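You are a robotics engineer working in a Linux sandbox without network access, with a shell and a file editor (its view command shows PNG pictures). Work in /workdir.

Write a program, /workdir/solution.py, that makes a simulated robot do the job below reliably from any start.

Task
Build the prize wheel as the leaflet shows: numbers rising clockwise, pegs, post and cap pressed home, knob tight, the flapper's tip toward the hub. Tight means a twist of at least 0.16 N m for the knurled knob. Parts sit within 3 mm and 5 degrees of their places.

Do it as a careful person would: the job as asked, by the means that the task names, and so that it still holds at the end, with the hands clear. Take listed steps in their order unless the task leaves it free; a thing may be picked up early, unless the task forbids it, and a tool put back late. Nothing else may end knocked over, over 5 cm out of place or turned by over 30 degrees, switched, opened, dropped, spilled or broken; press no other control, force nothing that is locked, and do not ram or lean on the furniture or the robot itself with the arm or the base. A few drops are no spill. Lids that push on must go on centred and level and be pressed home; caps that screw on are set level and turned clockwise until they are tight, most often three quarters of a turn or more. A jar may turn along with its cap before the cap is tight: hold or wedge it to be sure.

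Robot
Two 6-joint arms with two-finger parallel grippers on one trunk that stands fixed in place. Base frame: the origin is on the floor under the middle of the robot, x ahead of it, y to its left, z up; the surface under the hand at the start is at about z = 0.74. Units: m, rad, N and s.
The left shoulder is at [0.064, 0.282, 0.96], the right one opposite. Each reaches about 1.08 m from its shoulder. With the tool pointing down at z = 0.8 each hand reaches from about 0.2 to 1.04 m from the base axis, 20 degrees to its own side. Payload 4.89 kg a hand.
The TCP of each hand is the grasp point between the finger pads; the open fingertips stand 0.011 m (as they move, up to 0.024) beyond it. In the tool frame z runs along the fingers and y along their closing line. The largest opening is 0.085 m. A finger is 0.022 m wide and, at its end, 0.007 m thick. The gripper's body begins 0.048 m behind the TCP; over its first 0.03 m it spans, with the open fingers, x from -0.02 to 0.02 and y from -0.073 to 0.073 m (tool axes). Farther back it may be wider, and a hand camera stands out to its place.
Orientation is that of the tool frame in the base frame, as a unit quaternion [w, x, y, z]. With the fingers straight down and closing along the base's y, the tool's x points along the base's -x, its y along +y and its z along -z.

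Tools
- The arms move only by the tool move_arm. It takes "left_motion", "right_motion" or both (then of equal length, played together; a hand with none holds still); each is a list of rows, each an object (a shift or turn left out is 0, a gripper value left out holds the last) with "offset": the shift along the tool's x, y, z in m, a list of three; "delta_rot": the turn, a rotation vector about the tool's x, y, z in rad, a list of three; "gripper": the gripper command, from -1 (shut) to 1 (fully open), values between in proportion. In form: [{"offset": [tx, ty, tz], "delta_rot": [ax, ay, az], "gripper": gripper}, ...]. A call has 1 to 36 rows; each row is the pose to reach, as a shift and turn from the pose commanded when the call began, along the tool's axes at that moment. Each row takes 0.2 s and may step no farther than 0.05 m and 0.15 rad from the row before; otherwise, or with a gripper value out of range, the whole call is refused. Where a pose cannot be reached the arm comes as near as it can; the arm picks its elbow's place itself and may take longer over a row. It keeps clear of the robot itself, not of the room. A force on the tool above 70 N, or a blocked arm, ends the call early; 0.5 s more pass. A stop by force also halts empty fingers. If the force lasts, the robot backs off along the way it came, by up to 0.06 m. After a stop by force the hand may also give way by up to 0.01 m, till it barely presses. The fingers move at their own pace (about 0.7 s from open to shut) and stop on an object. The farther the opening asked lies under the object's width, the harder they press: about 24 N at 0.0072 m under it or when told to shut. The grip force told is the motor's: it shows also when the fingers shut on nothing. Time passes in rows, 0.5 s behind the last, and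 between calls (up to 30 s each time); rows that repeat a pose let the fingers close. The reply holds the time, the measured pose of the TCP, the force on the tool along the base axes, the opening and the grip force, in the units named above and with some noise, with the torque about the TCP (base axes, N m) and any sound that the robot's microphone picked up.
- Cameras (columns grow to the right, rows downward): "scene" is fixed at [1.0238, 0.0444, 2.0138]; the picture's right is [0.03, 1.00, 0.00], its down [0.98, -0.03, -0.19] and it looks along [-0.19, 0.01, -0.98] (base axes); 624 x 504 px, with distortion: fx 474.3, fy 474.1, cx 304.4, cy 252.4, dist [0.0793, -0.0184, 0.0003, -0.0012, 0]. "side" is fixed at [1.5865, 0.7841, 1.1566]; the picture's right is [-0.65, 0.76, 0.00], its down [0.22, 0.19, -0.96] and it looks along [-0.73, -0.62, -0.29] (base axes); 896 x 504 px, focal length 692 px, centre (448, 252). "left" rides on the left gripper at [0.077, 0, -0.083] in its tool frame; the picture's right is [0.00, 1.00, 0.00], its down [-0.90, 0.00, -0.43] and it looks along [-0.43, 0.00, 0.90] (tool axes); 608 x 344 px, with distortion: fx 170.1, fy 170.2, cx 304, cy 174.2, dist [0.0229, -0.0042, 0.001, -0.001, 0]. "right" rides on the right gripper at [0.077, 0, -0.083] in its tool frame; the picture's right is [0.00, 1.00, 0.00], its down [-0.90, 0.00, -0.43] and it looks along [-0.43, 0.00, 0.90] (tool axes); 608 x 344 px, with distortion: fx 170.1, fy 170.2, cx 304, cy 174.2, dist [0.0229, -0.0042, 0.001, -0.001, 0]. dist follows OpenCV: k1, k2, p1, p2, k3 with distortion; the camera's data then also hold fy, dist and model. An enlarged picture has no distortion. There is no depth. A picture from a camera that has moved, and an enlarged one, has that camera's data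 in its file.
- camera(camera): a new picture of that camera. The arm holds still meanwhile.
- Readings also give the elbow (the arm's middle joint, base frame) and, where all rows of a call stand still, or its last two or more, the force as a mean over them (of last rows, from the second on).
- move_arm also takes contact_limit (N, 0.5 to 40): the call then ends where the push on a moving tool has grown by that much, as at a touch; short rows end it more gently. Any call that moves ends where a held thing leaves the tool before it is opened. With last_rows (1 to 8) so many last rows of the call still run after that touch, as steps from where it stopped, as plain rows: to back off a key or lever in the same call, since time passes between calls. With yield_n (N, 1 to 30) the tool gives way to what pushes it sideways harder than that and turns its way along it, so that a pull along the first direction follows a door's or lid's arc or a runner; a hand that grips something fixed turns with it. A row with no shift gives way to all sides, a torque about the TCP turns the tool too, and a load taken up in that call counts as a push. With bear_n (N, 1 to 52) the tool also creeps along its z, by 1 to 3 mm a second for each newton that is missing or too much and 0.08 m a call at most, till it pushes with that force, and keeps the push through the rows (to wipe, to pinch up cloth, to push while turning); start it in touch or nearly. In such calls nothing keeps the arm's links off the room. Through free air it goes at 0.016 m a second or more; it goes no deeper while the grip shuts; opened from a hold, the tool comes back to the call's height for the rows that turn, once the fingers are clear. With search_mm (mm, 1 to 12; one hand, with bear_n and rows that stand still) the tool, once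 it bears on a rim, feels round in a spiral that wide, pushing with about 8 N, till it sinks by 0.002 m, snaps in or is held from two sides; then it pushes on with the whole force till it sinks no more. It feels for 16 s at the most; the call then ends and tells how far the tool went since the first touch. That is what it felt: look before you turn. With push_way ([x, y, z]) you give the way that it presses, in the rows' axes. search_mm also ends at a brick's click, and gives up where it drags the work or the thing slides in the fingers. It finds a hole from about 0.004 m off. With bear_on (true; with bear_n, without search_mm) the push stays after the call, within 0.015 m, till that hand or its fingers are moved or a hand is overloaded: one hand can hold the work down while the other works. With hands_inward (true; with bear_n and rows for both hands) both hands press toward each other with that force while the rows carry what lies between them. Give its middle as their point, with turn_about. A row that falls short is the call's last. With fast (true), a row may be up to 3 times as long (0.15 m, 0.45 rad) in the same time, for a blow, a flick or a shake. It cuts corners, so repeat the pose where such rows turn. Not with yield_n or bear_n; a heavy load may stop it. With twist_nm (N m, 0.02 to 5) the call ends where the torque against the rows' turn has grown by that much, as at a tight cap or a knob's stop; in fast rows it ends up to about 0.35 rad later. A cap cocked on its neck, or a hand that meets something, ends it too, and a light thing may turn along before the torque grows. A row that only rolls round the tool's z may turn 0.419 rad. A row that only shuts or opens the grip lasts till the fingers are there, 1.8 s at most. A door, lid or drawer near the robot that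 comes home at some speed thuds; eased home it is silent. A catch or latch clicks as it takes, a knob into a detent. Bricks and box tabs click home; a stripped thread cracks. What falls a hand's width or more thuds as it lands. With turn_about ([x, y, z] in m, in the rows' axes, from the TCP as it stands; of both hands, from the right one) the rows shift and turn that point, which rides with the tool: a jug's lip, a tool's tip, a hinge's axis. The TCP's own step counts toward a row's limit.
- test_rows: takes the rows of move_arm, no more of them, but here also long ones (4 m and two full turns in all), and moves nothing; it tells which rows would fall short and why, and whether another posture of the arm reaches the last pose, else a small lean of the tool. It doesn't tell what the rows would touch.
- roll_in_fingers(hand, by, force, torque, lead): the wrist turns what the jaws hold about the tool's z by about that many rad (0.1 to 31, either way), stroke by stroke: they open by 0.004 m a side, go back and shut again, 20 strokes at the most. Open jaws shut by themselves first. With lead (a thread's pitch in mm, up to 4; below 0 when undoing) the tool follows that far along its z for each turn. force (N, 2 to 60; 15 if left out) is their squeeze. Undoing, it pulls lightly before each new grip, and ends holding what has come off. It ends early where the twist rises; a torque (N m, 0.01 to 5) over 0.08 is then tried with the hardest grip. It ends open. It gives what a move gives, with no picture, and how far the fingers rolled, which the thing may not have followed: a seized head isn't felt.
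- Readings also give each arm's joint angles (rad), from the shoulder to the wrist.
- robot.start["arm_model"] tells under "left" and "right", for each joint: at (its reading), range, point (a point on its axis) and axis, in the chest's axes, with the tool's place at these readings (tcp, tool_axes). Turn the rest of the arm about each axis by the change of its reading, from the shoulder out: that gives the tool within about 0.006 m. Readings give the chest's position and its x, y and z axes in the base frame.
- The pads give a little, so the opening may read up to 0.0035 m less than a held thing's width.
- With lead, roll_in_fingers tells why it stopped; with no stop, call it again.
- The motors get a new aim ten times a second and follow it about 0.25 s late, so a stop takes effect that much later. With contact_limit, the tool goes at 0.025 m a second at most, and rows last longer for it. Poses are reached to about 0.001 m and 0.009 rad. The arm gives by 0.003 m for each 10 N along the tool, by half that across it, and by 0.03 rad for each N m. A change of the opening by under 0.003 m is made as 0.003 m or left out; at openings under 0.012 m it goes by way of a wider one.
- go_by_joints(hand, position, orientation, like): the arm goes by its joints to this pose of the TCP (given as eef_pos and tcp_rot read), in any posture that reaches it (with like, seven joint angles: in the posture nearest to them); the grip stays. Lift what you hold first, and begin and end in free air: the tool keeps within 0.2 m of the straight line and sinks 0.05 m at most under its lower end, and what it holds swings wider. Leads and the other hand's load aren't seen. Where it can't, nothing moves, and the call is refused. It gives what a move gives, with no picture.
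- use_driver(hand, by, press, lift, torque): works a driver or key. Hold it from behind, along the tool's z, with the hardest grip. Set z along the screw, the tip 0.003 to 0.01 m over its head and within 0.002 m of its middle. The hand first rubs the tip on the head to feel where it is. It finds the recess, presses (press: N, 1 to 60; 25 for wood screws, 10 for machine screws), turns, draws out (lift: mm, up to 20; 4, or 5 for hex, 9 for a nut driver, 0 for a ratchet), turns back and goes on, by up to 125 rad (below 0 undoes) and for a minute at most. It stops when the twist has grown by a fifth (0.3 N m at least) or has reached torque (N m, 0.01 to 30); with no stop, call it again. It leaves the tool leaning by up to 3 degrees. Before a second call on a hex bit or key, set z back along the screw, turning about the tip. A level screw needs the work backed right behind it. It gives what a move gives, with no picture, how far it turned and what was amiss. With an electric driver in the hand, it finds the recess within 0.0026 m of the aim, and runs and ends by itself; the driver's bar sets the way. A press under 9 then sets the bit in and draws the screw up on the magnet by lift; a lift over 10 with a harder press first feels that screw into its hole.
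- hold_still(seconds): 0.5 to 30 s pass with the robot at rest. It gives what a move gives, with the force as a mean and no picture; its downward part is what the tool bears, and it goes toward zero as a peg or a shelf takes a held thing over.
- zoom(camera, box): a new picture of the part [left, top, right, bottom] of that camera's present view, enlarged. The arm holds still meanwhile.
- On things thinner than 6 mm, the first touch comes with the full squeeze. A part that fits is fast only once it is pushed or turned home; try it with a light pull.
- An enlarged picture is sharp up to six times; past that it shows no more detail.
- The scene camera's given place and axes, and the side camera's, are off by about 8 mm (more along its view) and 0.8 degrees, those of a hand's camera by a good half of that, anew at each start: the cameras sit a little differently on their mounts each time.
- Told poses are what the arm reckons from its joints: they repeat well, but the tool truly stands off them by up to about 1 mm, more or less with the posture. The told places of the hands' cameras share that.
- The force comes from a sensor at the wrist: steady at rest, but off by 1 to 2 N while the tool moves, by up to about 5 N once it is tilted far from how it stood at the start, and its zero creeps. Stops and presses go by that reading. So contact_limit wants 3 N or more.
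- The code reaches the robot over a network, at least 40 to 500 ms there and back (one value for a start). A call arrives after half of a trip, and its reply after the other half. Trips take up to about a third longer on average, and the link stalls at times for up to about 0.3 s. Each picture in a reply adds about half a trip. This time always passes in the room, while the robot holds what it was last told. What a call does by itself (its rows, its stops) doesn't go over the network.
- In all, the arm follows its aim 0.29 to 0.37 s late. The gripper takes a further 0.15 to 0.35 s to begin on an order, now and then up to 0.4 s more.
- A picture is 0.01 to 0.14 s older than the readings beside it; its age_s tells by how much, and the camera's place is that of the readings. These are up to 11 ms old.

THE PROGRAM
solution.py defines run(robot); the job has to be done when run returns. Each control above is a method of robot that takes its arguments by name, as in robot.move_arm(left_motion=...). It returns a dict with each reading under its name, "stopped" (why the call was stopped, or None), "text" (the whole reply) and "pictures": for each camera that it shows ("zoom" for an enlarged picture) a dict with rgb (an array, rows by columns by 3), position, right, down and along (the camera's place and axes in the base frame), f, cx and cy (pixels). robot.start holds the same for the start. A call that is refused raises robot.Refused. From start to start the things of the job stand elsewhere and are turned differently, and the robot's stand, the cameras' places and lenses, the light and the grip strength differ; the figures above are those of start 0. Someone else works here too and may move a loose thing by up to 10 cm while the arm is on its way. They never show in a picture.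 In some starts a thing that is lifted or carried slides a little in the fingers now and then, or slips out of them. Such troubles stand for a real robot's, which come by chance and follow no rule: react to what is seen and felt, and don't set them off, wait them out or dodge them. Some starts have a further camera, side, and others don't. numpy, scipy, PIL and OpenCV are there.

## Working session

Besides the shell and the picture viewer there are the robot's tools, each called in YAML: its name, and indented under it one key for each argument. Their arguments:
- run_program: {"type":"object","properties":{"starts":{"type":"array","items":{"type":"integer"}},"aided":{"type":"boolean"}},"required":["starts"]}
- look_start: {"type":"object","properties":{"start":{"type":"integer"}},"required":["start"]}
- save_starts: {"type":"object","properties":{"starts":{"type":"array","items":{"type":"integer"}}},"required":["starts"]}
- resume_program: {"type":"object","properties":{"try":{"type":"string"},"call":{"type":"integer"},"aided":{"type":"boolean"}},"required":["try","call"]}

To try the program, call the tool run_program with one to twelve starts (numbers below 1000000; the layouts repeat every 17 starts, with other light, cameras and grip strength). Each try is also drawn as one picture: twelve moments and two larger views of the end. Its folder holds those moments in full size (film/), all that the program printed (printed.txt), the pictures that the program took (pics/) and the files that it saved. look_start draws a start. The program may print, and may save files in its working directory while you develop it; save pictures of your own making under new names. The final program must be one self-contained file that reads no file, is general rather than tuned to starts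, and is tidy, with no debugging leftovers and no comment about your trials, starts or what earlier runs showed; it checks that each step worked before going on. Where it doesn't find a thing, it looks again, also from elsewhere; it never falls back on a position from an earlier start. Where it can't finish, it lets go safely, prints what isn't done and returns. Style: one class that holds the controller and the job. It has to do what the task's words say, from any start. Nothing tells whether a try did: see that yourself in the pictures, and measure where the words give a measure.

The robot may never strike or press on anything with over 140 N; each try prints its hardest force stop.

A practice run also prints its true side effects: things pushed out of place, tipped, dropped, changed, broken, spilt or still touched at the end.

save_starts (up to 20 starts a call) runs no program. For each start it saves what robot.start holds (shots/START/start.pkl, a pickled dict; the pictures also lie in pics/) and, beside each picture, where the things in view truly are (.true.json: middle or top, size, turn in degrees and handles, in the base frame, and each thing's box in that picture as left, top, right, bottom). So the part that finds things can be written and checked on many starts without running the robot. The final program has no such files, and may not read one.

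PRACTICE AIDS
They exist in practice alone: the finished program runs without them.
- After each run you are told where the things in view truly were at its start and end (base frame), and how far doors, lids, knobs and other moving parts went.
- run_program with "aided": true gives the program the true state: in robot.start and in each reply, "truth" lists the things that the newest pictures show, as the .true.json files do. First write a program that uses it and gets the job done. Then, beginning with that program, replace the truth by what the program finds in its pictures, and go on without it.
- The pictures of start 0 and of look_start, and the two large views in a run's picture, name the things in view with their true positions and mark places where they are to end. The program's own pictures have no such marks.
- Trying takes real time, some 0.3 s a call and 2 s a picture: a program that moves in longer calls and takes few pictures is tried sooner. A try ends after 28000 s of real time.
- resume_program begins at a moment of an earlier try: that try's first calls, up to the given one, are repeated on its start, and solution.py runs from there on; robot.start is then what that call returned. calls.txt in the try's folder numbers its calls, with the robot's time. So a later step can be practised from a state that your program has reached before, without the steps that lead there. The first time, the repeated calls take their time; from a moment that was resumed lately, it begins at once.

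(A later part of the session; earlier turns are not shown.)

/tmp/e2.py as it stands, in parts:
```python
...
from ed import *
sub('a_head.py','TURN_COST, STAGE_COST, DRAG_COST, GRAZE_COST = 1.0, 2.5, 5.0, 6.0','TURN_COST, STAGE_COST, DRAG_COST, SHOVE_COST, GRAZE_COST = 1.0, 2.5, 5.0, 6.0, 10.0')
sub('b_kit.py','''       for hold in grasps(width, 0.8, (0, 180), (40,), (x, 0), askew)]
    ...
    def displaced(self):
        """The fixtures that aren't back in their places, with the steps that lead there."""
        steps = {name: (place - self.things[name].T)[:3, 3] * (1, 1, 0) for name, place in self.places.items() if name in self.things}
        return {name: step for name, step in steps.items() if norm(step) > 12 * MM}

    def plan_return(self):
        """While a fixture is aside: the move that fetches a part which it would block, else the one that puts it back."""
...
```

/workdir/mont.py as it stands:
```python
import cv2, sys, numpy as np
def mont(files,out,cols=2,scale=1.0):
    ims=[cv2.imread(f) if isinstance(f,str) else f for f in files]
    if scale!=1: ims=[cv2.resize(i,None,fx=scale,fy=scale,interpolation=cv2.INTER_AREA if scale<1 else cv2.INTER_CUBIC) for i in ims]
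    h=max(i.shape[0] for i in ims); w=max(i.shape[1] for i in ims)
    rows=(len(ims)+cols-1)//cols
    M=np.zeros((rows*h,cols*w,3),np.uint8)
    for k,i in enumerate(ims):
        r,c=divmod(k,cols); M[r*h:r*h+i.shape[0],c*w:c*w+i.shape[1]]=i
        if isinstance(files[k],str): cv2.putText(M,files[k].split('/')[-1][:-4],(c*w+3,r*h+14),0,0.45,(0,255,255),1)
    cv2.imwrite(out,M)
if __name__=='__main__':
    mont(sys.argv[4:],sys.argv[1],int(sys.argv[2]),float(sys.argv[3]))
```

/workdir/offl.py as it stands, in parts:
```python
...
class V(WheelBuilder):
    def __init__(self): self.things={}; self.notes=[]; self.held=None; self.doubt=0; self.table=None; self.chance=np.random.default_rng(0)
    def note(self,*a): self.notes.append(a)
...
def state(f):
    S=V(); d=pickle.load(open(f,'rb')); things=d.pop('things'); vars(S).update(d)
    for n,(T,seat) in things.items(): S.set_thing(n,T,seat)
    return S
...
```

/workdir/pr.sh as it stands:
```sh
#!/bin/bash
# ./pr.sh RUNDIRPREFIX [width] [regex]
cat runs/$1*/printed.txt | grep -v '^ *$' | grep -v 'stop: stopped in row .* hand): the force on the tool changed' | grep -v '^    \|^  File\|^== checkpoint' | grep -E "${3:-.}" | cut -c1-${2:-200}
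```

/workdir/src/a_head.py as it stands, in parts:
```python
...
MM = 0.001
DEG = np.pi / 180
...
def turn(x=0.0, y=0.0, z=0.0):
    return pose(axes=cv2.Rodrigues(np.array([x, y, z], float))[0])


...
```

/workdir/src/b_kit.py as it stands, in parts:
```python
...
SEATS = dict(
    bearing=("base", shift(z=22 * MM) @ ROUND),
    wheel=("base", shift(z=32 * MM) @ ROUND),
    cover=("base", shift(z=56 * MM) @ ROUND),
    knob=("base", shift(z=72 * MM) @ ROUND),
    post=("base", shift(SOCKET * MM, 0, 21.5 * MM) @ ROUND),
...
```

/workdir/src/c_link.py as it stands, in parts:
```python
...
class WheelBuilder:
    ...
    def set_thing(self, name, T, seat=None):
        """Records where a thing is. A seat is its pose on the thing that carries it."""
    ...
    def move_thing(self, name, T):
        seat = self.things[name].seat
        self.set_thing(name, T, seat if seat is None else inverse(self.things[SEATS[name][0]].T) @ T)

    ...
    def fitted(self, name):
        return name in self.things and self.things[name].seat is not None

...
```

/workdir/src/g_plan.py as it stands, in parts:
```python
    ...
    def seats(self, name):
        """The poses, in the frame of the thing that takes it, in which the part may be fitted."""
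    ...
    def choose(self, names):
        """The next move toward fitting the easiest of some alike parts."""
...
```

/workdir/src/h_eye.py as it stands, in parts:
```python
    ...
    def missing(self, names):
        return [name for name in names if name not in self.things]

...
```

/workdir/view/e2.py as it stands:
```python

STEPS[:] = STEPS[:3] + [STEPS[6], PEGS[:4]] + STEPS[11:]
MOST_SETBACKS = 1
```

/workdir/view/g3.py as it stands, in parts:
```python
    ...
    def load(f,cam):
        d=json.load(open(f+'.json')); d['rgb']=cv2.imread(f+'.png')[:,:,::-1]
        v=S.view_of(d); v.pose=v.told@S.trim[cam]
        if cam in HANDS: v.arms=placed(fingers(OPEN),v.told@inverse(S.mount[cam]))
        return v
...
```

```bash
cd /workdir && sed -i "s/^sub('a_head.py','TURN_COST/sub('b_kit.py','TURN_COST/" /tmp/e2.py && python3 /tmp/e2.py && sed -i 's/self.things={}; self.notes=\[\]/self.things={}; self.places={}; self.home=set(); self.notes=[]/' offl.py && cat > sim.py <<'EOF'
"""planner-only simulation. usage: sim.py state.pkl|layoutN ..."""
from offl import *
def show(m):
    n=m.name
    if hasattr(m,'shove'): return n[:4]+':%sSHOVE(%.2f,%.2f)/%.1f'%(m.hand[0].upper(),*m.shove[:2],m.cost)
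    if hasattr(m,'step'): return n[:3]+n[-1]+':%sDRAG(%.2f,%.2f)/%.1f'%(m.hand[0].upper(),*m.step[:2,3],m.cost)
    return n[:3]+n[-1]+':%s%+d%s w%d/%.1f'%(m.hand[0].upper(),round(m.hold.tilt/DEG),'~'*m.hold.rough,round(m.hold.width/MM),m.cost)+('>(%.2f,%.2f)'%tuple(m.place[:2,3]) if hasattr(m,'place') else 'T%d'%round(m.turn/DEG) if m.turn else '')
def layout(s):
    S=V()
    G=pickle.load(open(f'survey/layout{s}.pkl','rb'))
    for n,T in G.items(): S.set_thing(n,T)
    b=G['base'][:2,3]; S.table=np.array([[b[0]-0.42,b[1]-0.58],[b[0]+0.4,b[1]+0.6]])
    return S
def simulate(S,only=None):
    out=[]; slow=0; bad=0
    for n in SEATS:
        if S.fitted(n): S.home.add(n)
    for k in range(90):
        due=S.due()
        if only and not S.displaced() and not set(due)&set(only) and all(S.fitted(n) for n in only): break
        t=time.process_time()
        m=S.plan_return()
        if not m and not due:
            if S.displaced(): out.append('NOT-BACK'); bad+=1
            break
        if not m:
            miss=S.missing(due)
            try:
                if miss==due: raise Trouble
                m=S.choose([n for n in due if n in S.things])
            except Trouble:
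                n=due[0]; out.append('NONE-%s(%.2f,%.2f)'%(n,*(S.things[n].T[:2,3] if n in S.things else (0,0)))); bad+=1
                S.set_thing(n,S.things[SEATS[n][0]].T@S.seats(n)[1][0],S.seats(n)[1][0]); S.home.add(n); continue
        slow=max(slow,time.process_time()-t)
        n=m.name
        if m.cost>1.5 or hasattr(m,'shove') or n not in due: out.append(('EARLY ' if n not in due and not hasattr(m,'shove') else '')+show(m))
        if hasattr(m,'shove'):
            S.places.setdefault(n,S.things[n].T); S.move_fixture(n,m.shove); continue
        if hasattr(m,'step'): S.set_thing(n,m.step@S.things[n].T); continue
        if hasattr(m,'place'): S.set_thing(n,m.place); continue
        host=SEATS[n][0]
        if m.turn: S.move_thing(host,S.things[host].T@turn(z=m.turn))
        seat=m.seat if n!='post' else SEATS[n][1][0]
        S.set_thing(n,S.things[host].T@seat,seat); S.home.add(n)
    else: out.append('LOOP'); bad+=1
    return out,slow,bad
if __name__=='__main__':
    for a in sys.argv[1:]:
        S=layout(int(a)) if a.isdigit() else state(a)
        t0=time.time(); out,slow,bad=simulate(S)
        print(a,'%.0fs slowest %.1f'%(time.time()-t0,slow),' '.join(out),flush=True)
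EOF
cat t_nudge.py; python3 sim.py runs/043_start213/state0063.pkl runs/043_start211/state0094.pkl
```

```text
"""python3 t_nudge.py REPS layouts...: the k-th thing taken is moved by 6..10 cm first"""
from offl import *
def show(m):
    n=m.name
    if hasattr(m,'step'): return n[:3]+n[-1]+':%sDRAG(%.2f,%.2f)/%.1f'%(m.hand[0].upper(),*m.step[:2,3],m.cost)
    return n[:3]+n[-1]+':%s%+d%s/%.1f'%(m.hand[0].upper(),round(m.hold.tilt/DEG),'~'*m.hold.rough,m.cost)+('>(%.2f,%.2f)'%tuple(m.place[:2,3]) if hasattr(m,'place') else 'T%d'%round(m.turn/DEG) if m.turn else '')
def trial(s,which,seed):
    rng=np.random.default_rng([s,which,seed]); S=V()
    G=pickle.load(open(f'survey/layout{s}.pkl','rb'))
    for n,T in G.items(): S.set_thing(n,T)
    b=G['base'][:2,3]; S.table=np.array([[b[0]-0.42,b[1]-0.58],[b[0]+0.4,b[1]+0.6]])
    out=[];count=0;victim=None
    for names in STEPS:
        for k in range(30):
            loose=[n for n in names if not S.fitted(n)]
            if not loose: break
            if victim and S.fitted(victim): return out
            try: m=S.choose(loose)
            except Trouble:
                n=loose[0]; out.append('NONE-%s(%.3f,%.3f)'%(n,*S.things[n].T[:2,3])); return out
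            n=m.name
            if count==which:
                victim=n; T=S.things[n].T; c=S.middle(n)
                for _ in range(100):
                    d=polar(rng.uniform(0.06,0.1),rng.uniform(0,7)); U=shift(*c[:2]+d)@turn(z=rng.uniform(-0.3,0.3))@shift(*-c[:2])@T
                    pts=carry(U,KINDS[n].corners)
                    if gaps(S.solids([n]),pts,np.zeros(len(pts)),0.05).min()>0.012 and gaps(S.solids([n]),pts.mean(0)[None],np.array([0.8*KINDS[n].radius]),0.05)[0]>0.005: break
                else: return None
                S.set_thing(n,U); out.append('%s->(%.2f,%.2f)'%(n,*S.middle(n)[:2])); count+=1; continue
            count+=1
            if victim and (n==victim or m.cost>7): out.append(show(m)+('GRAZE' if m.cost>9 else ''))
            if hasattr(m,'step'): S.set_thing(n,m.step@S.things[n].T); continue
            if hasattr(m,'place'):
                S.set_thing(n,m.place)
                if n==victim: return out
                continue
            host=SEATS[n][0]
            if m.turn: S.move_thing(host,S.things[host].T@turn(z=m.turn))
            seat=m.seat if n!='post' else SEATS[n][1][0]
            S.set_thing(n,S.things[host].T@seat,seat)
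    return out
if __name__=='__main__':
  for s in map(int,sys.argv[2:]):
    for which in range(3):
        for seed in range(int(sys.argv[1])):
            r=trial(s,which,seed); print(s,which,seed,r and ' '.join(r),flush=True)
runs/043_start213/state0063.pkl 7s slowest 1.6 leaf:LSHOVE(-0.00,0.16)/0.7 EARLY peg2:R+45 w10/3.0>(0.75,-0.47) leaf:LSHOVE(0.00,-0.16)/0.7 seg4:L-35 w53/1.9T-120 seg5:L-24 w53/1.6T-30 peg5:R+45 w10/1.6T-60 peg4:R+15~ w10/4.8>(0.63,-0.41)
runs/043_start211/state0094.pkl 10s slowest 2.4 rack:LSHOVE(-0.02,-0.00)/0.3 EARLY peg4:R+0 w10/2.6>(0.68,-0.48) rack:LSHOVE(0.02,0.00)/0.4 seg2:LDRAG(-0.14,-0.02)/6.2 seg6:LDRAG(-0.18,-0.01)/6.5 peg6:L+35 w10/1.6 peg2:R+0 w36/3.5>(0.63,-0.51)
```

```bash
cd /workdir && (python3 sim.py 0 1 2 3 4 5 6 7 8 > /tmp/s1.txt 2>&1 &) ; python3 sim.py 9 10 11 12 13 14 15 16 runs/043_start211/state0517.pkl runs/043_start213/state0086.pkl runs/043_start213/state0475.pkl > /tmp/s2.txt 2>&1; sleep 5; cat /tmp/s1.txt /tmp/s2.txt; ls runs/043_start211 | head -50; ./pr.sh 043_start211 200 'plan|Setback|checkpoint' | head -60
```

```text
0 14s slowest 2.3 EARLY peg2:L+0 w36/2.5>(0.64,0.27) EARLY peg3:R+0 w36/2.5>(0.56,0.17) peg5:R+0 w10/2.8>(0.54,0.26) peg1:L+0 w36/3.8>(0.62,0.46)
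1 18s slowest 2.7 peg1:R+0 w10/2.6>(0.59,0.23) peg4:L+0 w36/2.7>(0.40,-0.05) peg5:L+0 w36/2.7>(0.31,-0.10) peg6:R+0 w36/2.8>(0.29,0.12)
2 24s slowest 3.0 EARLY peg4:R+0 w10/2.5>(0.61,-0.55) peg6:R+25 w10/1.9 peg2:L+0 w10/2.6>(0.61,0.30) peg5:R+0 w36/2.7>(0.61,0.15) peg3:L+0 w36/3.8>(0.61,0.15) peg1:R+20 w10/2.7>(0.59,-0.59)
3 13s slowest 2.1 peg2:L-15~ w10/3.9>(0.57,0.36) peg3:L+15~ w10/4.2>(0.53,0.22)
4 16s slowest 2.4 EARLY peg5:L+35 w10/2.8>(0.61,0.24) peg4:R+0 w36/2.8>(0.55,-0.46) peg3:R+0 w36/3.7>(0.61,0.09) peg2:R+35 w10/3.0>(0.60,-0.58)
5 12s slowest 2.0 EARLY peg2:R-15 w10/2.6>(0.66,-0.26) EARLY peg4:R+0 w10/2.5>(0.58,-0.28) EARLY peg6:L-20 w36/2.6>(0.62,-0.21) peg1:R+0 w36/2.9>(0.56,0.24) peg5:R-15 w10/3.8>(0.60,0.29)
6 11s slowest 1.8 seg5:L-12 w53/1.5T60 seg6:LDRAG(-0.14,-0.02)/6.1 peg4:L+25 w10/3.0T-30 peg1:R+20 w36/2.9>(0.59,-0.62)
7 12s slowest 1.9 EARLY peg3:L-40~ w10/3.9>(0.65,0.19) EARLY peg6:R+0 w36/2.5>(0.63,0.14) seg2:LDRAG(-0.14,-0.02)/6.1 seg6:LDRAG(-0.14,0.03)/6.3 peg5:L+35 w10/1.5T60
8 8s slowest 1.7 seg6:L-24 w53/1.7T90 peg1:L+25 w10/2.5T-60 peg5:R-45 w10/3.5>(0.66,-0.46)
9 15s slowest 1.8 leaf:LSHOVE(-0.01,0.16)/0.7 EARLY peg3:R+45 w10/3.0>(0.76,-0.46) leaf:LSHOVE(0.01,-0.16)/0.7 seg4:L-35 w53/1.9T-120 seg5:L-24 w53/1.6T-30 peg5:R+35 w10/1.8T-30 peg1:R+0 w36/2.8>(0.56,-0.46) peg4:R+15~ w10/4.8>(0.52,0.23)
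10 17s slowest 2.8 peg6:L+25 w10/1.7 peg5:L+0 w36/2.7>(0.63,0.42) peg1:R+0 w36/2.8>(0.67,-0.36) peg2:L-40 w36/3.1>(0.68,0.22) peg4:R+15~ w10/4.8>(0.63,0.19)
11 20s slowest 2.5 EARLY knob:R-38~ w33/5.6>(0.68,-0.64) EARLY flar:LDRAG(-0.03,0.03)/5.4 seg3:LDRAG(-0.09,0.10)/6.1 seg5:L-12 w53/1.6T150 peg3:R+0 w36/2.8>(0.50,-0.59) peg4:R+0 w10/3.8>(0.64,0.21) peg2:R-20 w36/2.9>(0.56,-0.64)
12 12s slowest 1.9 EARLY peg1:R-15 w10/2.6>(0.55,0.11) EARLY peg6:R+0 w36/2.5>(0.52,0.16) peg4:R+25 w10/2.7T60 peg2:L+0 w36/2.7>(0.66,0.41)
13 8s slowest 1.6 EARLY peg5:R+0 w10/2.5>(0.56,0.09) EARLY peg6:R+0 w36/2.5>(0.54,0.15) peg1:L+35 w10/1.6T60
14 10s slowest 1.6 EARLY peg5:R-35 w10/2.8>(0.67,-0.32) seg6:L-24 w53/1.7T-30 peg2:R+20 w10/2.8>(0.61,0.17) peg1:R+25 w10/3.2T-120
15 16s slowest 3.9 seg3:L-45 w53/1.9 seg5:LDRAG(-0.13,0.04)/6.2 seg6:LDRAG(-0.14,-0.03)/6.8 peg3:R+35 w10/1.9T60 peg5:L+0 w10/2.6>(0.60,0.27)
16 13s slowest 1.9 EARLY seg6:R-12 w53/2.8>(0.70,-0.64) EARLY peg2:L+0 w10/2.5>(0.66,0.28) EARLY peg6:R+0 w10/2.5>(0.62,0.03) peg5:R+25 w10/1.9T60 peg1:R+0 w10/2.7>(0.56,0.09)
runs/043_start211/state0517.pkl 1s slowest 0.7 peg4:L+0~ w36/6.1>(0.66,0.21) peg4:L+35 w10/2.2T30 flar:R+0 w21/1.9
runs/043_start213/state0086.pkl 14s slowest 1.8 leaf:RSHOVE(-0.00,0.16)/0.9 EARLY peg2:R-45 w10/3.9>(0.54,-0.61) leaf:RSHOVE(0.00,-0.16)/0.8 seg4:L-24 w53/2.4T-90 seg5:L+24 w53/2.0T-60 peg3:R+0 w36/4.1>(0.59,0.24) peg3:L+35 w10/1.5T60 peg5:R+15~ w10/5.1>(0.63,-0.40) peg5:R+45 w10/1.7T60
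runs/043_start213/state0475.pkl 3s slowest 1.2 leaf:LSHOVE(-0.00,0.20)/1.1 peg2:R+45 w10/5.3>(0.76,-0.35) leaf:RSHOVE(0.00,-0.20)/3.2 peg2:R+25 w10/3.9T-60
calls.txt
film
film.png
pics
printed.txt
solution.py
state0001.pkl
state0059.pkl
state0071.pkl
state0092.pkl
state0094.pkl
state0111.pkl
state0127.pkl
state0148.pkl
state0164.pkl
state0174.pkl
state0189.pkl
state0205.pkl
state0214.pkl
state0230.pkl
state0252.pkl
state0267.pkl
state0286.pkl
state0305.pkl
state0324.pkl
state0360.pkl
state0379.pkl
state0397.pkl
state0407.pkl
state0421.pkl
state0433.pkl
state0445.pkl
state0457.pkl
state0469.pkl
state0481.pkl
state0493.pkl
state0505.pkl
state0517.pkl
v001_locate_bearing.jpg
v001_locate_bearing.pkl
v002_locate_base.jpg
v002_locate_base.pkl
v003_load_bearing.jpg
v003_load_bearing.pkl
v004_locate_base.jpg
v004_locate_base.pkl
v005_inspect_bearing.jpg
v005_inspect_bearing.pkl
v006_locate_peg3.jpg
v006_locate_peg3.pkl
[44 78s] plan bearing right  tilt 0 w48 cost 0.2 turn 0 
[59 125s] plan peg 3 left rough tilt -40 w6 cost 3.7 turn 0 [0.66 0.18]
[71 158s] plan peg 6 right  tilt 0 w36 cost 2.5 turn 0 [0.68 0.09]
Setback: the fingers missed the peg 6.
[92 182s] plan peg 4 left  tilt 0 w36 cost 2.9 turn 0 [0.63 0.45]
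[94 205s] plan wheel right  tilt -12 w38 cost 0.3 turn 0 
[111 243s] plan segment 1 left  tilt 0 w53 cost 0.1 turn 0 
[127 275s] plan segment 2 left DRAG [-0.14 -0.02] cost 6.1
[148 300s] plan segment 2 left  tilt -24 w53 cost 0.6 turn 0 
[164 349s] plan segment 3 left  tilt 0 w53 cost 1.3 turn 120 
[174 373s] plan segment 3 left  tilt 0 w53 cost 0.1 turn 0 
[189 400s] plan segment 4 right  tilt 12 w53 cost 0.3 turn 0 
[205 435s] plan segment 5 left  tilt 0 w53 cost 1.2 turn -90 
[214 456s] plan segment 5 left  tilt 0 w53 cost 0.1 turn 0 
[230 487s] plan segment 6 left DRAG [-0.14  0.03] cost 6.3
[252 515s] plan segment 6 left  tilt -12 w53 cost 0.4 turn 0 
[267 556s] plan peg 2 left  tilt 45 w10 cost 0.2 turn 0 
[286 594s] plan peg 1 right  tilt 35 w10 cost 0.4 turn 0 
[305 636s] plan peg 6 left  tilt 35 w10 cost 0.5 turn 0 
[324 680s] plan peg 5 right  tilt 45 w10 cost 0.5 turn 0 
Setback: the peg 5 doesn't sit in the fingers as it should.
[360 739s] plan peg 5 right  tilt 45 w10 cost 0.6 turn 0 
[379 790s] plan peg 3 left  tilt 45 w10 cost 1.0 turn 0 
[397 830s] plan cap left  tilt 0 w18 cost 2.5 turn 0 [0.62 0.3 ]
Setback: no hand can take the peg 4.
Setback: no hand can take the peg 4.
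Setback: no hand can take the peg 4.
Setback: no hand can take the peg 4.
Setback: no hand can take the peg 4.
Setback: no hand can take the peg 4.
Setback: no hand can take the peg 4.
Setback: no hand can take the peg 4.
Setback: no hand can take the peg 4.
Setback: no hand can take the peg 4.
```

```bash
cd /workdir && cat build.py pr.sh && python3 build.py state=runs/043_start213/state0063.pkl stop=wheel
```

```text
"""python3 build.py [final] [state=FILE] [stop=NAME] [extra=FILE]"""
import sys,glob,re,base64,zlib
opt=dict(a.split('=') if '=' in a else (a,1) for a in sys.argv[1:])
src=''.join(open(f).read() for f in sorted(glob.glob('/workdir/src/[a-y]_*.py')))
if 'final' in opt:
    src=''.join(l for l in src.splitlines(True) if not re.match(r'\s*self\.(note|checkpoint)\(',l))
else:
    dev=open('/workdir/src/z_dev.py').read()
    if 'state' in opt: dev=dev.replace('STATE = None','STATE = %r'%base64.b64encode(zlib.compress(open(opt['state'],'rb').read())).decode())
    if 'stop' in opt: dev=dev.replace('STOP = None','STOP = %r'%opt['stop'])
    src+=dev
    if 'extra' in opt: src+=open(opt['extra']).read()
open('/workdir/solution.py','w').write(src)
compile(src,'solution.py','exec')
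print(len(src.splitlines()),'lines')
#!/bin/bash
# ./pr.sh RUNDIRPREFIX [width] [regex]
cat runs/$1*/printed.txt | grep -v '^ *$' | grep -v 'stop: stopped in row .* hand): the force on the tool changed' | grep -v '^    \|^  File\|^== checkpoint' | grep -E "${3:-.}" | cut -c1-${2:-200}
2051 lines
```

resume_program:
  try: "043_start213"
  call: 63

```text
start 213: the program ran to its end; ended at 250 s after 89 calls; force stops 0; side effects: none; picture: runs/045_start213/film.png
truly, at the start (base frame, m): thrust bearing middle [0.991, -0.019, 0.745], turned -81.0 degrees; wooden wheel middle [0.918, -0.498, 0.752], turned -18.0 degrees; red segment middle [0.826, 0.111, 0.746], turned -89.0 degrees; yellow segment middle [0.668, 0.29, 0.746], turned -16.0 degrees; green segment middle [0.845, 0.319, 0.746], turned 87.0 degrees; white segment middle [1.039, 0.219, 0.746], turned -9.0 degrees; blue segment middle [0.964, 0.07, 0.746], turned -172.0 degrees; orange segment middle [0.933, 0.198, 0.746], turned 106.0 degrees; hub cover middle [0.666, -0.574, 0.748], turned 56.0 degrees; red flapper middle [0.72, 0.162, 0.745], turned -40.0 degrees; brass peg middle [0.738, -0.269, 0.745], turned -112.0 degrees; brass peg middle [0.654, -0.453, 0.745], turned -113.0 degrees; brass peg middle [0.667, -0.371, 0.745], turned 85.0 degrees; brass peg middle [0.593, -0.464, 0.745], turned -94.0 degrees; brass peg middle [1.02, -0.126, 0.745], turned 44.0 degrees; brass peg middle [0.645, -0.238, 0.745], turned 133.0 degrees
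truly, at the end (base frame, m): thrust bearing middle [0.84, -0.14, 0.767], turned -81.0 degrees; wooden wheel middle [0.84, -0.14, 0.784], turned -19.0 degrees; red segment middle [0.826, 0.111, 0.746], turned -89.0 degrees; yellow segment middle [0.668, 0.29, 0.746], turned -16.0 degrees; green segment middle [0.845, 0.319, 0.746], turned 87.0 degrees; white segment middle [1.039, 0.219, 0.746], turned -9.0 degrees; blue segment middle [0.964, 0.07, 0.746], turned -172.0 degrees; orange segment middle [0.933, 0.198, 0.746], turned 106.0 degrees; hub cover middle [0.666, -0.574, 0.748], turned 56.0 degrees; red flapper middle [0.72, 0.162, 0.745], turned -40.0 degrees; brass peg middle [0.738, -0.269, 0.745], turned -112.0 degrees; brass peg middle [0.654, -0.453, 0.745], turned -113.0 degrees; brass peg middle [0.593, -0.464, 0.745], turned -94.0 degrees; brass peg middle [0.753, -0.39, 0.745], turned -60.0 degrees; brass peg middle [0.645, -0.238, 0.745], turned 133.0 degrees; knurled knob middle [0.694, 0.018, 0.749], turned -104.0 degrees
29s] locate wheel 0.9839 (918.1 -498.3 -0.1 h11.8 t0.0) v013
[140 232s] at grasp [ 0.37  0.23  0.15 -3.18 -2.44 -3.58] [ 0.1 -0.1  0.3]
[141 234s] grip 0.038 0.038 [0.  0.2 0. ]
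[145 240s] load wheel 0.9763 (839.8 -140.2 92.0 h74.8 t0.3) v014 [-0.11  0.26  0.45  0.27 -0.15 -0.13]
   stop: stopped in row 3 (right hand): the force on the tool changed by as much as was asked; the commanded pose now l
[146 244s] down wheel -0.3982 [0.3 0.  1.9] [ 0.42 -0.03  7.6   3.73 -5.07 -4.47]
[152 249s] locate wheel 0.9559 (840.1 -139.6 31.7 h71.6 t0.0) v015
== checkpoint 152 real 176
real 176 s, 152 calls
```

```bash
cd /workdir && ./pr.sh 045_start213 170 && python3 build.py state=runs/043_start211/state0094.pkl stop=wheel
```

```text
[63 97s] plan leaflet left SHOVE [-0.    0.16] cost 0.7
[66 107s] pinched leaflet 0.0027 [-0.3  0.1  0.5]
[71 120s] work base 0.9352 (839.9 -140.3 -0.1 h89.8 t0.0)
[72 120s] locate leaflet 0.9884 (611.3 37.8 -0.0 h-0.1 t61.0) v008
[82 120s] plan peg 2 right  tilt 45 w10 cost 3.0 turn 0 [ 0.75 -0.47]
[85 138s] locate peg 2 0.9922 (1007.3 -137.8 4.9 h43.6 t90.0) v009
[87 140s] at grasp [-0.18 -0.55  0.52  0.05  3.62 -3.67] [-0.3  0.3 -0.2]
[88 142s] grip 0 0.01 [-0.2  0.  -0.1]
Setback: the fingers missed the peg 2.
[93 152s] work base 0.9407 (839.9 -140.3 -0.1 h89.8 t0.0)
[94 152s] locate leaflet 0.9888 (611.7 38.9 -0.1 h-0.1 t61.0) v010
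[104 152s] plan peg 2 right  tilt -45 w10 cost 3.7 turn 0 [ 0.77 -0.38]
[106 168s] locate peg 2 0.8515 (1053.1 -184.8 4.9 h45.6 t90.0) v011
[108 170s] at grasp [-0.08  0.02  0.17 -1.14  1.34  0.28] [0.  0.  0.5]
[109 172s] grip 0.0096 0.01 [0.1 0.  0.8]
[113 184s] laid peg 2 0.008855
[115 187s] plan leaflet left SHOVE [ 0.   -0.16] cost 1.0
[120 202s] pinched leaflet 0.0027 [-0.3 -0.8  0.5]
[125 216s] work base 0.9403 (839.9 -140.3 -0.1 h89.8 t0.0)
[126 216s] locate leaflet 0.9997 (611.7 -121.6 -0.1 h0.2 t61.0) v012
[136 216s] plan wheel right  tilt 0 w38 cost 0.1 turn 0 
[138 229s] locate wheel 0.9839 (918.1 -498.3 -0.1 h11.8 t0.0) v013
[140 232s] at grasp [ 0.37  0.23  0.15 -3.18 -2.44 -3.58] [ 0.1 -0.1  0.3]
[141 234s] grip 0.038 0.038 [0.  0.2 0. ]
[145 240s] load wheel 0.9763 (839.8 -140.2 92.0 h74.8 t0.3) v014 [-0.11  0.26  0.45  0.27 -0.15 -0.13]
[146 244s] down wheel -0.3982 [0.3 0.  1.9] [ 0.42 -0.03  7.6   3.73 -5.07 -4.47]
[152 249s] locate wheel 0.9559 (840.1 -139.6 31.7 h71.6 t0.0) v015
real 176 s, 152 calls
2051 lines
```

View /workdir/runs/045_start213/film.png

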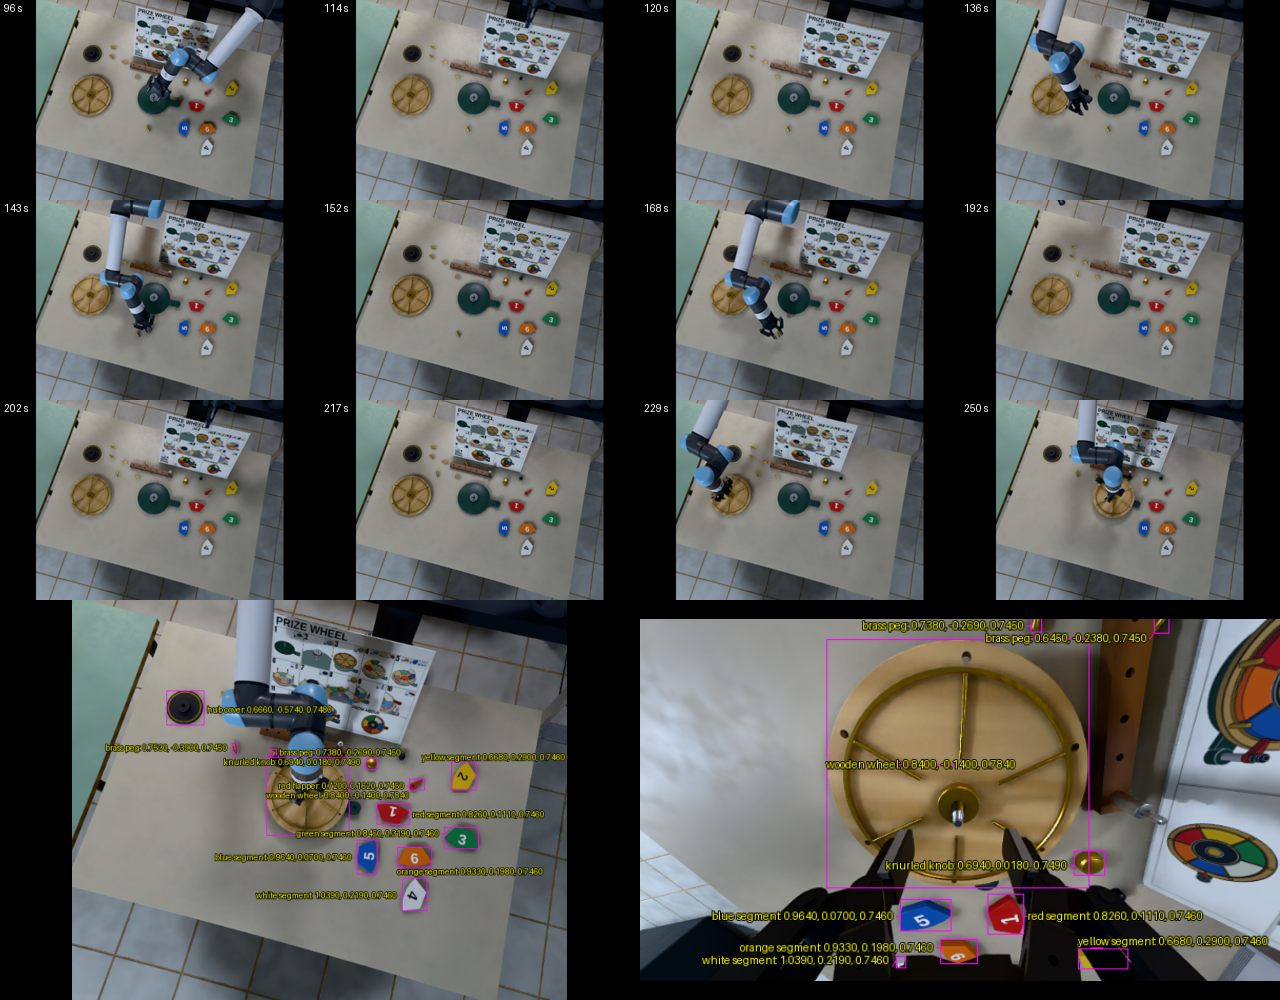

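resume_program:
  try: "043_start211"
  call: 94

```text
start 211: the program ran to its end; ended at 391 s after 81 calls; force stops 0; side effects: none; picture: runs/046_start211/film.png
truly, at the start (base frame, m): thrust bearing middle [0.666, 0.153, 0.745], turned -102.0 degrees; wooden wheel middle [0.957, -0.355, 0.752], turned 163.0 degrees; red segment middle [0.879, 0.238, 0.746], turned 107.0 degrees; yellow segment middle [1.06, 0.324, 0.746], turned -113.0 degrees; green segment middle [0.88, 0.374, 0.746], turned -176.0 degrees; white segment middle [0.566, 0.213, 0.746], turned 70.0 degrees; blue segment middle [0.706, 0.347, 0.746], turned -32.0 degrees; orange segment middle [1.069, 0.171, 0.746], turned -86.0 degrees; hub cover middle [0.509, -0.391, 0.748], turned 26.0 degrees; red flapper middle [0.606, 0.109, 0.745], turned -100.0 degrees; brass peg middle [0.625, 0.043, 0.745], turned 107.0 degrees; brass peg middle [0.757, -0.34, 0.745], turned 28.0 degrees; brass peg middle [0.952, -0.033, 0.745], turned -34.0 degrees; brass peg middle [0.672, -0.142, 0.745], turned -96.0 degrees; brass peg middle [0.658, -0.335, 0.745], turned -93.0 degrees; brass peg middle [0.699, -0.298, 0.745], turned 88.0 degrees
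truly, at the end (base frame, m): thrust bearing middle [0.79, -0.09, 0.767], turned -132.0 degrees; wooden wheel middle [0.79, -0.09, 0.784], turned 147.0 degrees; red segment middle [0.879, 0.238, 0.746], turned 107.0 degrees; yellow segment middle [1.06, 0.324, 0.746], turned -113.0 degrees; green segment middle [0.88, 0.374, 0.746], turned -176.0 degrees; white segment middle [0.566, 0.213, 0.746], turned 70.0 degrees; blue segment middle [0.706, 0.347, 0.746], turned -32.0 degrees; orange segment middle [1.069, 0.171, 0.746], turned -86.0 degrees; hub cover middle [0.509, -0.391, 0.748], turned 26.0 degrees; red flapper middle [0.606, 0.109, 0.745], turned -100.0 degrees; brass peg middle [0.625, 0.043, 0.745], turned 107.0 degrees; brass peg middle [0.757, -0.34, 0.745], turned 28.0 degrees; brass peg middle [0.682, 0.176, 0.745], turned -89.0 degrees; brass peg middle [0.638, 0.437, 0.745], turned 92.0 degrees; brass peg middle [0.658, -0.335, 0.745], turned -93.0 degrees; brass peg middle [0.699, -0.298, 0.745], turned 88.0 degrees
ocate wheel 0.9651 (957.2 -354.4 -0.1 h12.4 t0.0) v029
[163 368s] at grasp [ 1.11  0.34 -0.35  2.73 -0.38  0.65] [-0.6  0.2 -0.1]
[164 370s] grip 0.0381 0.038 [-1.5  0.4 -0.2]
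[168 377s] load wheel 0.9767 (790.4 -89.9 91.7 h-1.7 t0.4) v030 [-0.18 -0.18  0.17 -1.1  -0.08 17.18]
   stop: stopped in row 3 (right hand): the force on the tool changed by as much as was asked; the commanded pose now l
[169 382s] down wheel -0.2397 [ 0.1 -0.2  2.9] [ 0.29 -0.23  7.77  5.12 -4.38 -3.06]
[175 390s] locate wheel 0.9244 (789.7 -89.1 31.8 h116.9 t0.0) v031
== checkpoint 175 real 166
real 166 s, 175 calls
```

```bash
cd /workdir && ./pr.sh 046_start211 170
```

```text
[94 206s] plan rack left SHOVE [-0.02 -0.  ] cost 0.3
[97 216s] pinched rack 0.028 [3.1 0.7 1.8]
Setback: the rack doesn't slide freely.
[104 230s] work base 0.9651 (789.8 -89.4 0.0 h89.7 t0.0)
[105 230s] locate leaflet 0.9948 (565.0 -70.2 -0.0 h0.0 t61.0) v013
[115 230s] plan peg 6 right  tilt 0 w36 cost 2.7 turn 0 [0.68 0.09]
[117 252s] locate peg 6 0.6955 (645.9 -49.1 5.0 h-96.5 t90.0) v014
[117 252s] locate rack 0.4165 (626.3 -147.2 -0.0 h90.5 t0.0) v015
[117 252s] locate cap 1 (661.9 -15.7 -0.0 h0.0 t0.0) v016
[117 252s] plan peg 6 right rough tilt 0 w36 cost 3.7 turn 0 [0.68 0.09]
[119 255s] locate peg 6 0.8372 (639.7 -94.7 5.0 h83.8 t90.0) v017
[119 255s] locate rack 0.4109 (626.2 -147.3 -0.0 h90.5 t0.0) v018
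[119 255s] locate cap 1 (661.8 -15.8 -0.1 h0.0 t0.0) v019
[119 255s] plan rack left SHOVE [-0.02 -0.  ] cost 0.1
[123 274s] pinched rack 0.028 [0.  0.8 1.1]
Setback: the rack doesn't slide freely.
[130 288s] work base 0.9606 (789.8 -89.4 0.0 h89.7 t0.0)
[131 288s] locate leaflet 0.9948 (565.1 -70.3 -0.1 h0.0 t61.0) v020
[141 288s] plan peg 6 left  tilt 0 w36 cost 3.0 turn 0 [0.58 0.36]
[143 310s] locate peg 6 0.8251 (643.2 -85.7 5.0 h90.2 t90.0) v021
[143 310s] locate rack 0.4429 (625.8 -147.5 -0.0 h90.4 t0.0) v022
[143 310s] locate cap 0.998 (662.0 -16.1 -0.2 h0.0 t0.0) v023
[143 310s] plan peg 6 right rough tilt 0 w36 cost 3.9 turn 0 [ 0.62 -0.52]
[146 321s] locate peg 6 0.9305 (643.9 -49.0 5.1 h-92.8 t90.0) v024
[146 321s] locate rack 0.4806 (626.1 -147.2 0.0 h90.4 t0.0) v025
[146 321s] plan peg 6 left rough tilt 0 w36 cost 3.9 turn 0 [0.62 0.44]
[149 332s] locate peg 6 0.9265 (643.3 -49.2 5.1 h-92.6 t90.0) v026
[149 332s] locate rack 0.4309 (625.8 -147.4 0.0 h90.4 t0.0) v027
[149 332s] locate cap 0.9778 (662.0 -15.9 -0.3 h0.0 t0.0) v028
[151 337s] at grasp [ 0.19 -0.09  0.55  4.04  1.91 -2.49] [-0.3 -0.2  0.5]
[153 341s] grip 0.0361 0.036 [-0.5  0.1  2.8]
[156 350s] laid peg 6 0.02671
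[158 354s] plan wheel right  tilt -12 w38 cost 0.3 turn 0 
[161 363s] locate wheel 0.9651 (957.2 -354.4 -0.1 h12.4 t0.0) v029
[163 368s] at grasp [ 1.11  0.34 -0.35  2.73 -0.38  0.65] [-0.6  0.2 -0.1]
[164 370s] grip 0.0381 0.038 [-1.5  0.4 -0.2]
[168 377s] load wheel 0.9767 (790.4 -89.9 91.7 h-1.7 t0.4) v030 [-0.18 -0.18  0.17 -1.1  -0.08 17.18]
[169 382s] down wheel -0.2397 [ 0.1 -0.2  2.9] [ 0.29 -0.23  7.77  5.12 -4.38 -3.06]
[175 390s] locate wheel 0.9244 (789.7 -89.1 31.8 h116.9 t0.0) v031
real 166 s, 175 calls
```

View /workdir/runs/046_start211/film.png

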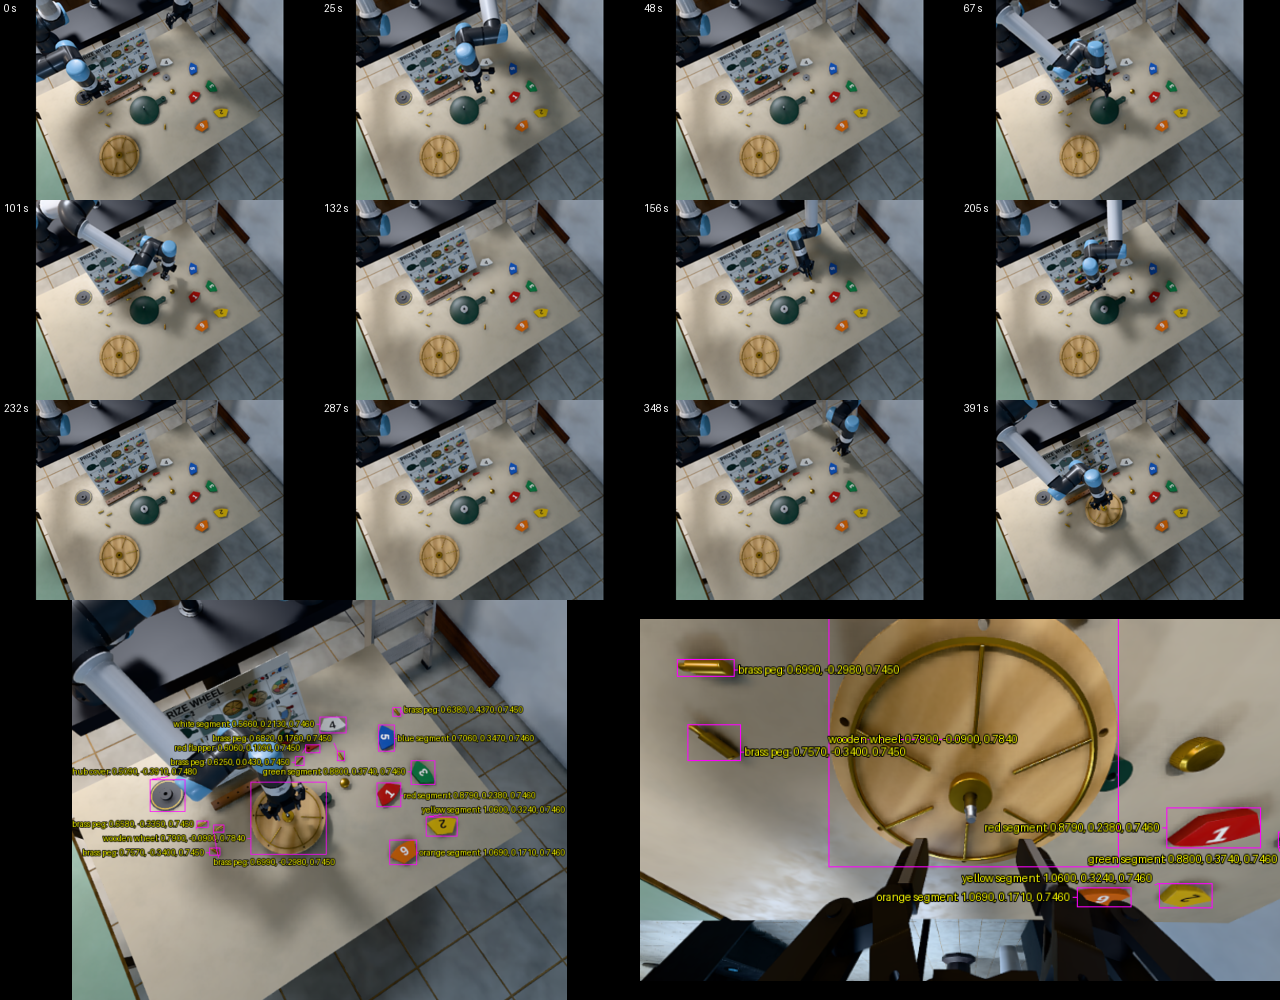

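```bash
cd /workdir && R=runs/046_start211; python3 mont.py view/a.jpg 2 1.0 $R/v014*.jpg $R/v015*.jpg $R/v017*.jpg $R/v021*.jpg $R/v024*.jpg $R/v025*.jpg; sed -n 95,101p $R/calls.txt | cut -c1-300; cat src/e_fit.py
```

```text
95 211.2 s move_arm
96 214.5 s move_arm
97 216.3 s move_arm
98 217.8 s move_arm
99 219.5 s move_arm
100 221.5 s move_arm
101 223.6 s move_arm
    # ------------------------------------------------------------ fitting shapes to pictures

    @staticmethod
    def view_of(picture):
        """A picture as a pinhole view with smooth, nearly linear colours."""
        rgb, f = np.asarray(picture["rgb"], np.uint8), float(picture["f"])
        if picture.get("dist") is not None:
            K = np.array([[f, 0, picture["cx"]], [0, picture.get("fy", f), picture["cy"]], [0, 0, 1]])
            rgb = cv2.undistort(rgb, K, np.asarray(picture["dist"], float), None, K * [[1], [f / K[1, 1]], [1]])
        rgb = cv2.GaussianBlur(((rgb.astype(np.float32) + DARK) / 255) ** GAMMA, (0, 0), 0.8)
        axes = Rotation.from_matrix(np.array([picture["right"], picture["down"], picture["along"]]).T)
        told = pose(picture["position"], axes.as_matrix())
        centre = np.array([picture["cx"], picture["cy"] * f / picture.get("fy", f)]) + PIXEL_SHIFT
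        return Record(rgb=rgb, told=told, pose=told, f=f, centre=centre, size=np.array(rgb.shape[1::-1]),
                      arms=[], screens=[])

    @staticmethod
    def project(view, points):
        local = (points - view.pose[:3, 3]) @ view.pose[:3, :3]
        return view.centre + view.f * local[..., :2] / np.maximum(local[..., 2:], 1e-3)

    @staticmethod
    def sample(image, pixels):
        flat = np.asarray(pixels, np.float32).reshape(-1, 2)
        square = np.resize(flat, (len(flat) // 512 + 1, 512, 2))
        values = cv2.remap(image, square, None, cv2.INTER_LINEAR, borderMode=cv2.BORDER_REPLICATE)
        return values.reshape(-1, *image.shape[2:])[:len(flat)].reshape(*pixels.shape[:-1], *image.shape[2:])

    def seen_edges(self, view, body, T):
        """The shape's edge points that the view should show, their pixels and edge normals."""
        eye = view.pose[:3, 3]
        points, tangents = outline_of(body, carry(inverse(T), eye))
        points, tangents = carry(T, points), tangents @ T[:3, :3].T
        pixels = self.project(view, points)
        keep = (pixels > 4).all(1) & (pixels < view.size - 5).all(1)
        keep[keep] = ~hidden(view.screens, points[keep], eye)
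        keep[keep] = ~hidden(view.arms, eye + 1.4 * (points[keep] - eye), eye)  # also before the fingers' own edges
        points, pixels = points[keep], pixels[keep]
        along = unit(self.project(view, points + tangents[keep] * 1e-4) - pixels)
        return points, pixels, along[:, ::-1] * (1, -1)

    def edge_rows(self, view, body, T, reach):
        """How a twist of the shape moves its edges, how far the picture's lie off them, and their weights."""
        points, pixels, normals = self.seen_edges(view, body, T)
        if len(points) < 12:
            return np.zeros((0, 6)), np.zeros(0), np.zeros(0)
        steps = np.arange(-reach - 2, reach + 3)
        line = pixels[:, None] + normals[:, None] * steps[:, None]
        along = normals[:, None, ::-1] * (1, -1)
        profile = sum(self.sample(view.rgb, line + along * k) for k in (-1.5, 0, 1.5))
        profile = profile / profile.mean(1, keepdims=True) @ COLOUR_PLANES.T / GAMMA
        slope = norm(profile[:, 2:] - profile[:, :-2]) / 2
        before, middle, after = slope[:, :-2], slope[:, 1:-1], slope[:, 2:]
        peak = (middle >= before) & (middle > after) & (middle > EDGE_FLOOR)
        merit = peak * np.sqrt(middle) * np.exp(-0.5 * (steps[2:-2] / (0.7 * reach)) ** 2)
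        index = np.arange(len(points)), merit.argmax(1)
        a, b, c = before[index], middle[index], after[index]
        miss = steps[2:-2][index[1]] + 0.5 * (a - c) / np.minimum(a - 2 * b + c, -1e-9)
        weight = peak[index] * b / (b + 2 * EDGE_FLOOR)
        local = (points - view.pose[:3, 3]) @ view.pose[:3, :3]
        pull = np.c_[normals, -(normals * local[:, :2]).sum(1) / local[:, 2]] * view.f / local[:, 2:]
        pull = pull @ view.pose[:3, :3].T
        return np.c_[pull, np.cross(points - T[:3, 3], pull)], np.where(peak[index], miss, 0), weight

    @staticmethod
    def robust_step(rows, miss, weight, amounts, reach):
        """The change of the amounts, each likely within one, that best explains the misses."""
        step = np.zeros(len(amounts))
        for _ in range(4):
            w = weight / (1 + ((miss - rows @ step) / (0.4 * reach)) ** 2)
            step = np.linalg.solve(rows.T @ (rows * w[:, None]) + np.eye(len(step)), rows.T @ (w * miss) - amounts)
        return step

    def refine(self, views, body, T, freedom, reaches=(6, 4, 3, 2, 2)):
        """Fits the shape's pose to the edges. The rows of freedom are the likely twists.

        Returns the pose and how well the pictures bear it out, from 0 to 1."""
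        amounts, start, support = np.zeros(len(freedom)), T, 0.0
        for reach in reaches:
            rows, miss, weight = map(np.concatenate, zip(*[self.edge_rows(v, body, T, reach) for v in views]))
            if not len(rows):
                return start, 0.0
            rows = rows @ freedom.T
            step = self.robust_step(rows, miss, weight * min(1, 60 * len(views) / len(rows)), amounts, reach)
            amounts += step
            T = nudged(start, amounts @ freedom)
            support = float(np.mean(np.minimum(1.5 * weight, 1) * (np.abs(miss - rows @ step) < 1.5)))
        return T, support

    def sweep(self, view, body, T, twists, blur):
        """A few of T's twisted copies: those whose outlines lie on the strongest edges, the best first."""
        points, _, normals = self.seen_edges(view, body, T)
        if len(points) < 12:
            return [T]
        pick = slice(None, None, len(points) // 120 + 1)
        arms, normals = points[pick] - T[:3, 3], normals[pick]
        turns = Rotation.from_rotvec(twists[:, 3:]).as_matrix()
        pixels = self.project(view, arms @ turns.transpose(0, 2, 1) + (T[:3, 3] + twists[:, :3])[:, None])
        smooth = np.log(cv2.GaussianBlur(view.rgb, (0, 0), blur)) @ COLOUR_PLANES.T / GAMMA
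        jump = norm(self.sample(smooth, pixels + normals * blur) - self.sample(smooth, pixels - normals * blur))
        merit, best = (jump / (jump + 0.15)).mean(1), []
        while len(best) < 4 and merit.max() > 0:
            best.append(merit.argmax())
            merit[norm(pixels - pixels[best[-1]]).mean(1) < 2.5 * blur] = 0
        return [nudged(T, twists[k]) for k in best] or [T]

    def contrast(self, view, body, T):
        """How sharply the colour changes across the shape's edges, from 0 to 1."""
        _, pixels, normals = self.seen_edges(view, body, T)
        inner, outer = (np.log(self.sample(view.rgb, pixels + side * normals)) for side in (-1.5, 1.5))
        jump = norm((outer - inner) @ COLOUR_PLANES.T) / GAMMA
        return float((jump / (jump + 0.1)).sum() / max(len(jump), 12))

    def match(self, view, body, T, slide, swing=0.0, steps=8, tries=1):
        """Finds a shape that stands within slide and swing of T, at T's height."""
        scale = view.f / norm(T[:3, 3] - view.pose[:3, 3])
        step = max(slide / steps, 1.5 / scale)
        angles = span(swing, step / norm(body.edges[:, :3]).max())
        twists = grid(span(slide, step), span(slide, step), [0], [0], [0], angles)
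        freedom = np.diag([4 * MM, 4 * MM, 0.3 * MM, 0, 0, 0.1 if swing else 0])
        return self.best_fit(view, body, [self.refine([view], body, guess, freedom, (int(1.5 * step * scale) + 1, 4, 3, 2, 2))
                                          for guess in self.sweep(view, body, T, twists, max(0.7 * step * scale, 1.2))[:tries]])

    def best_fit(self, view, body, fits):
        """Of some poses with their supports, the one that explains the most of a view."""
        return max(fits, key=lambda fit: fit[1] * len(self.seen_edges(view, body, fit[0])[0]) ** 0.5)
```

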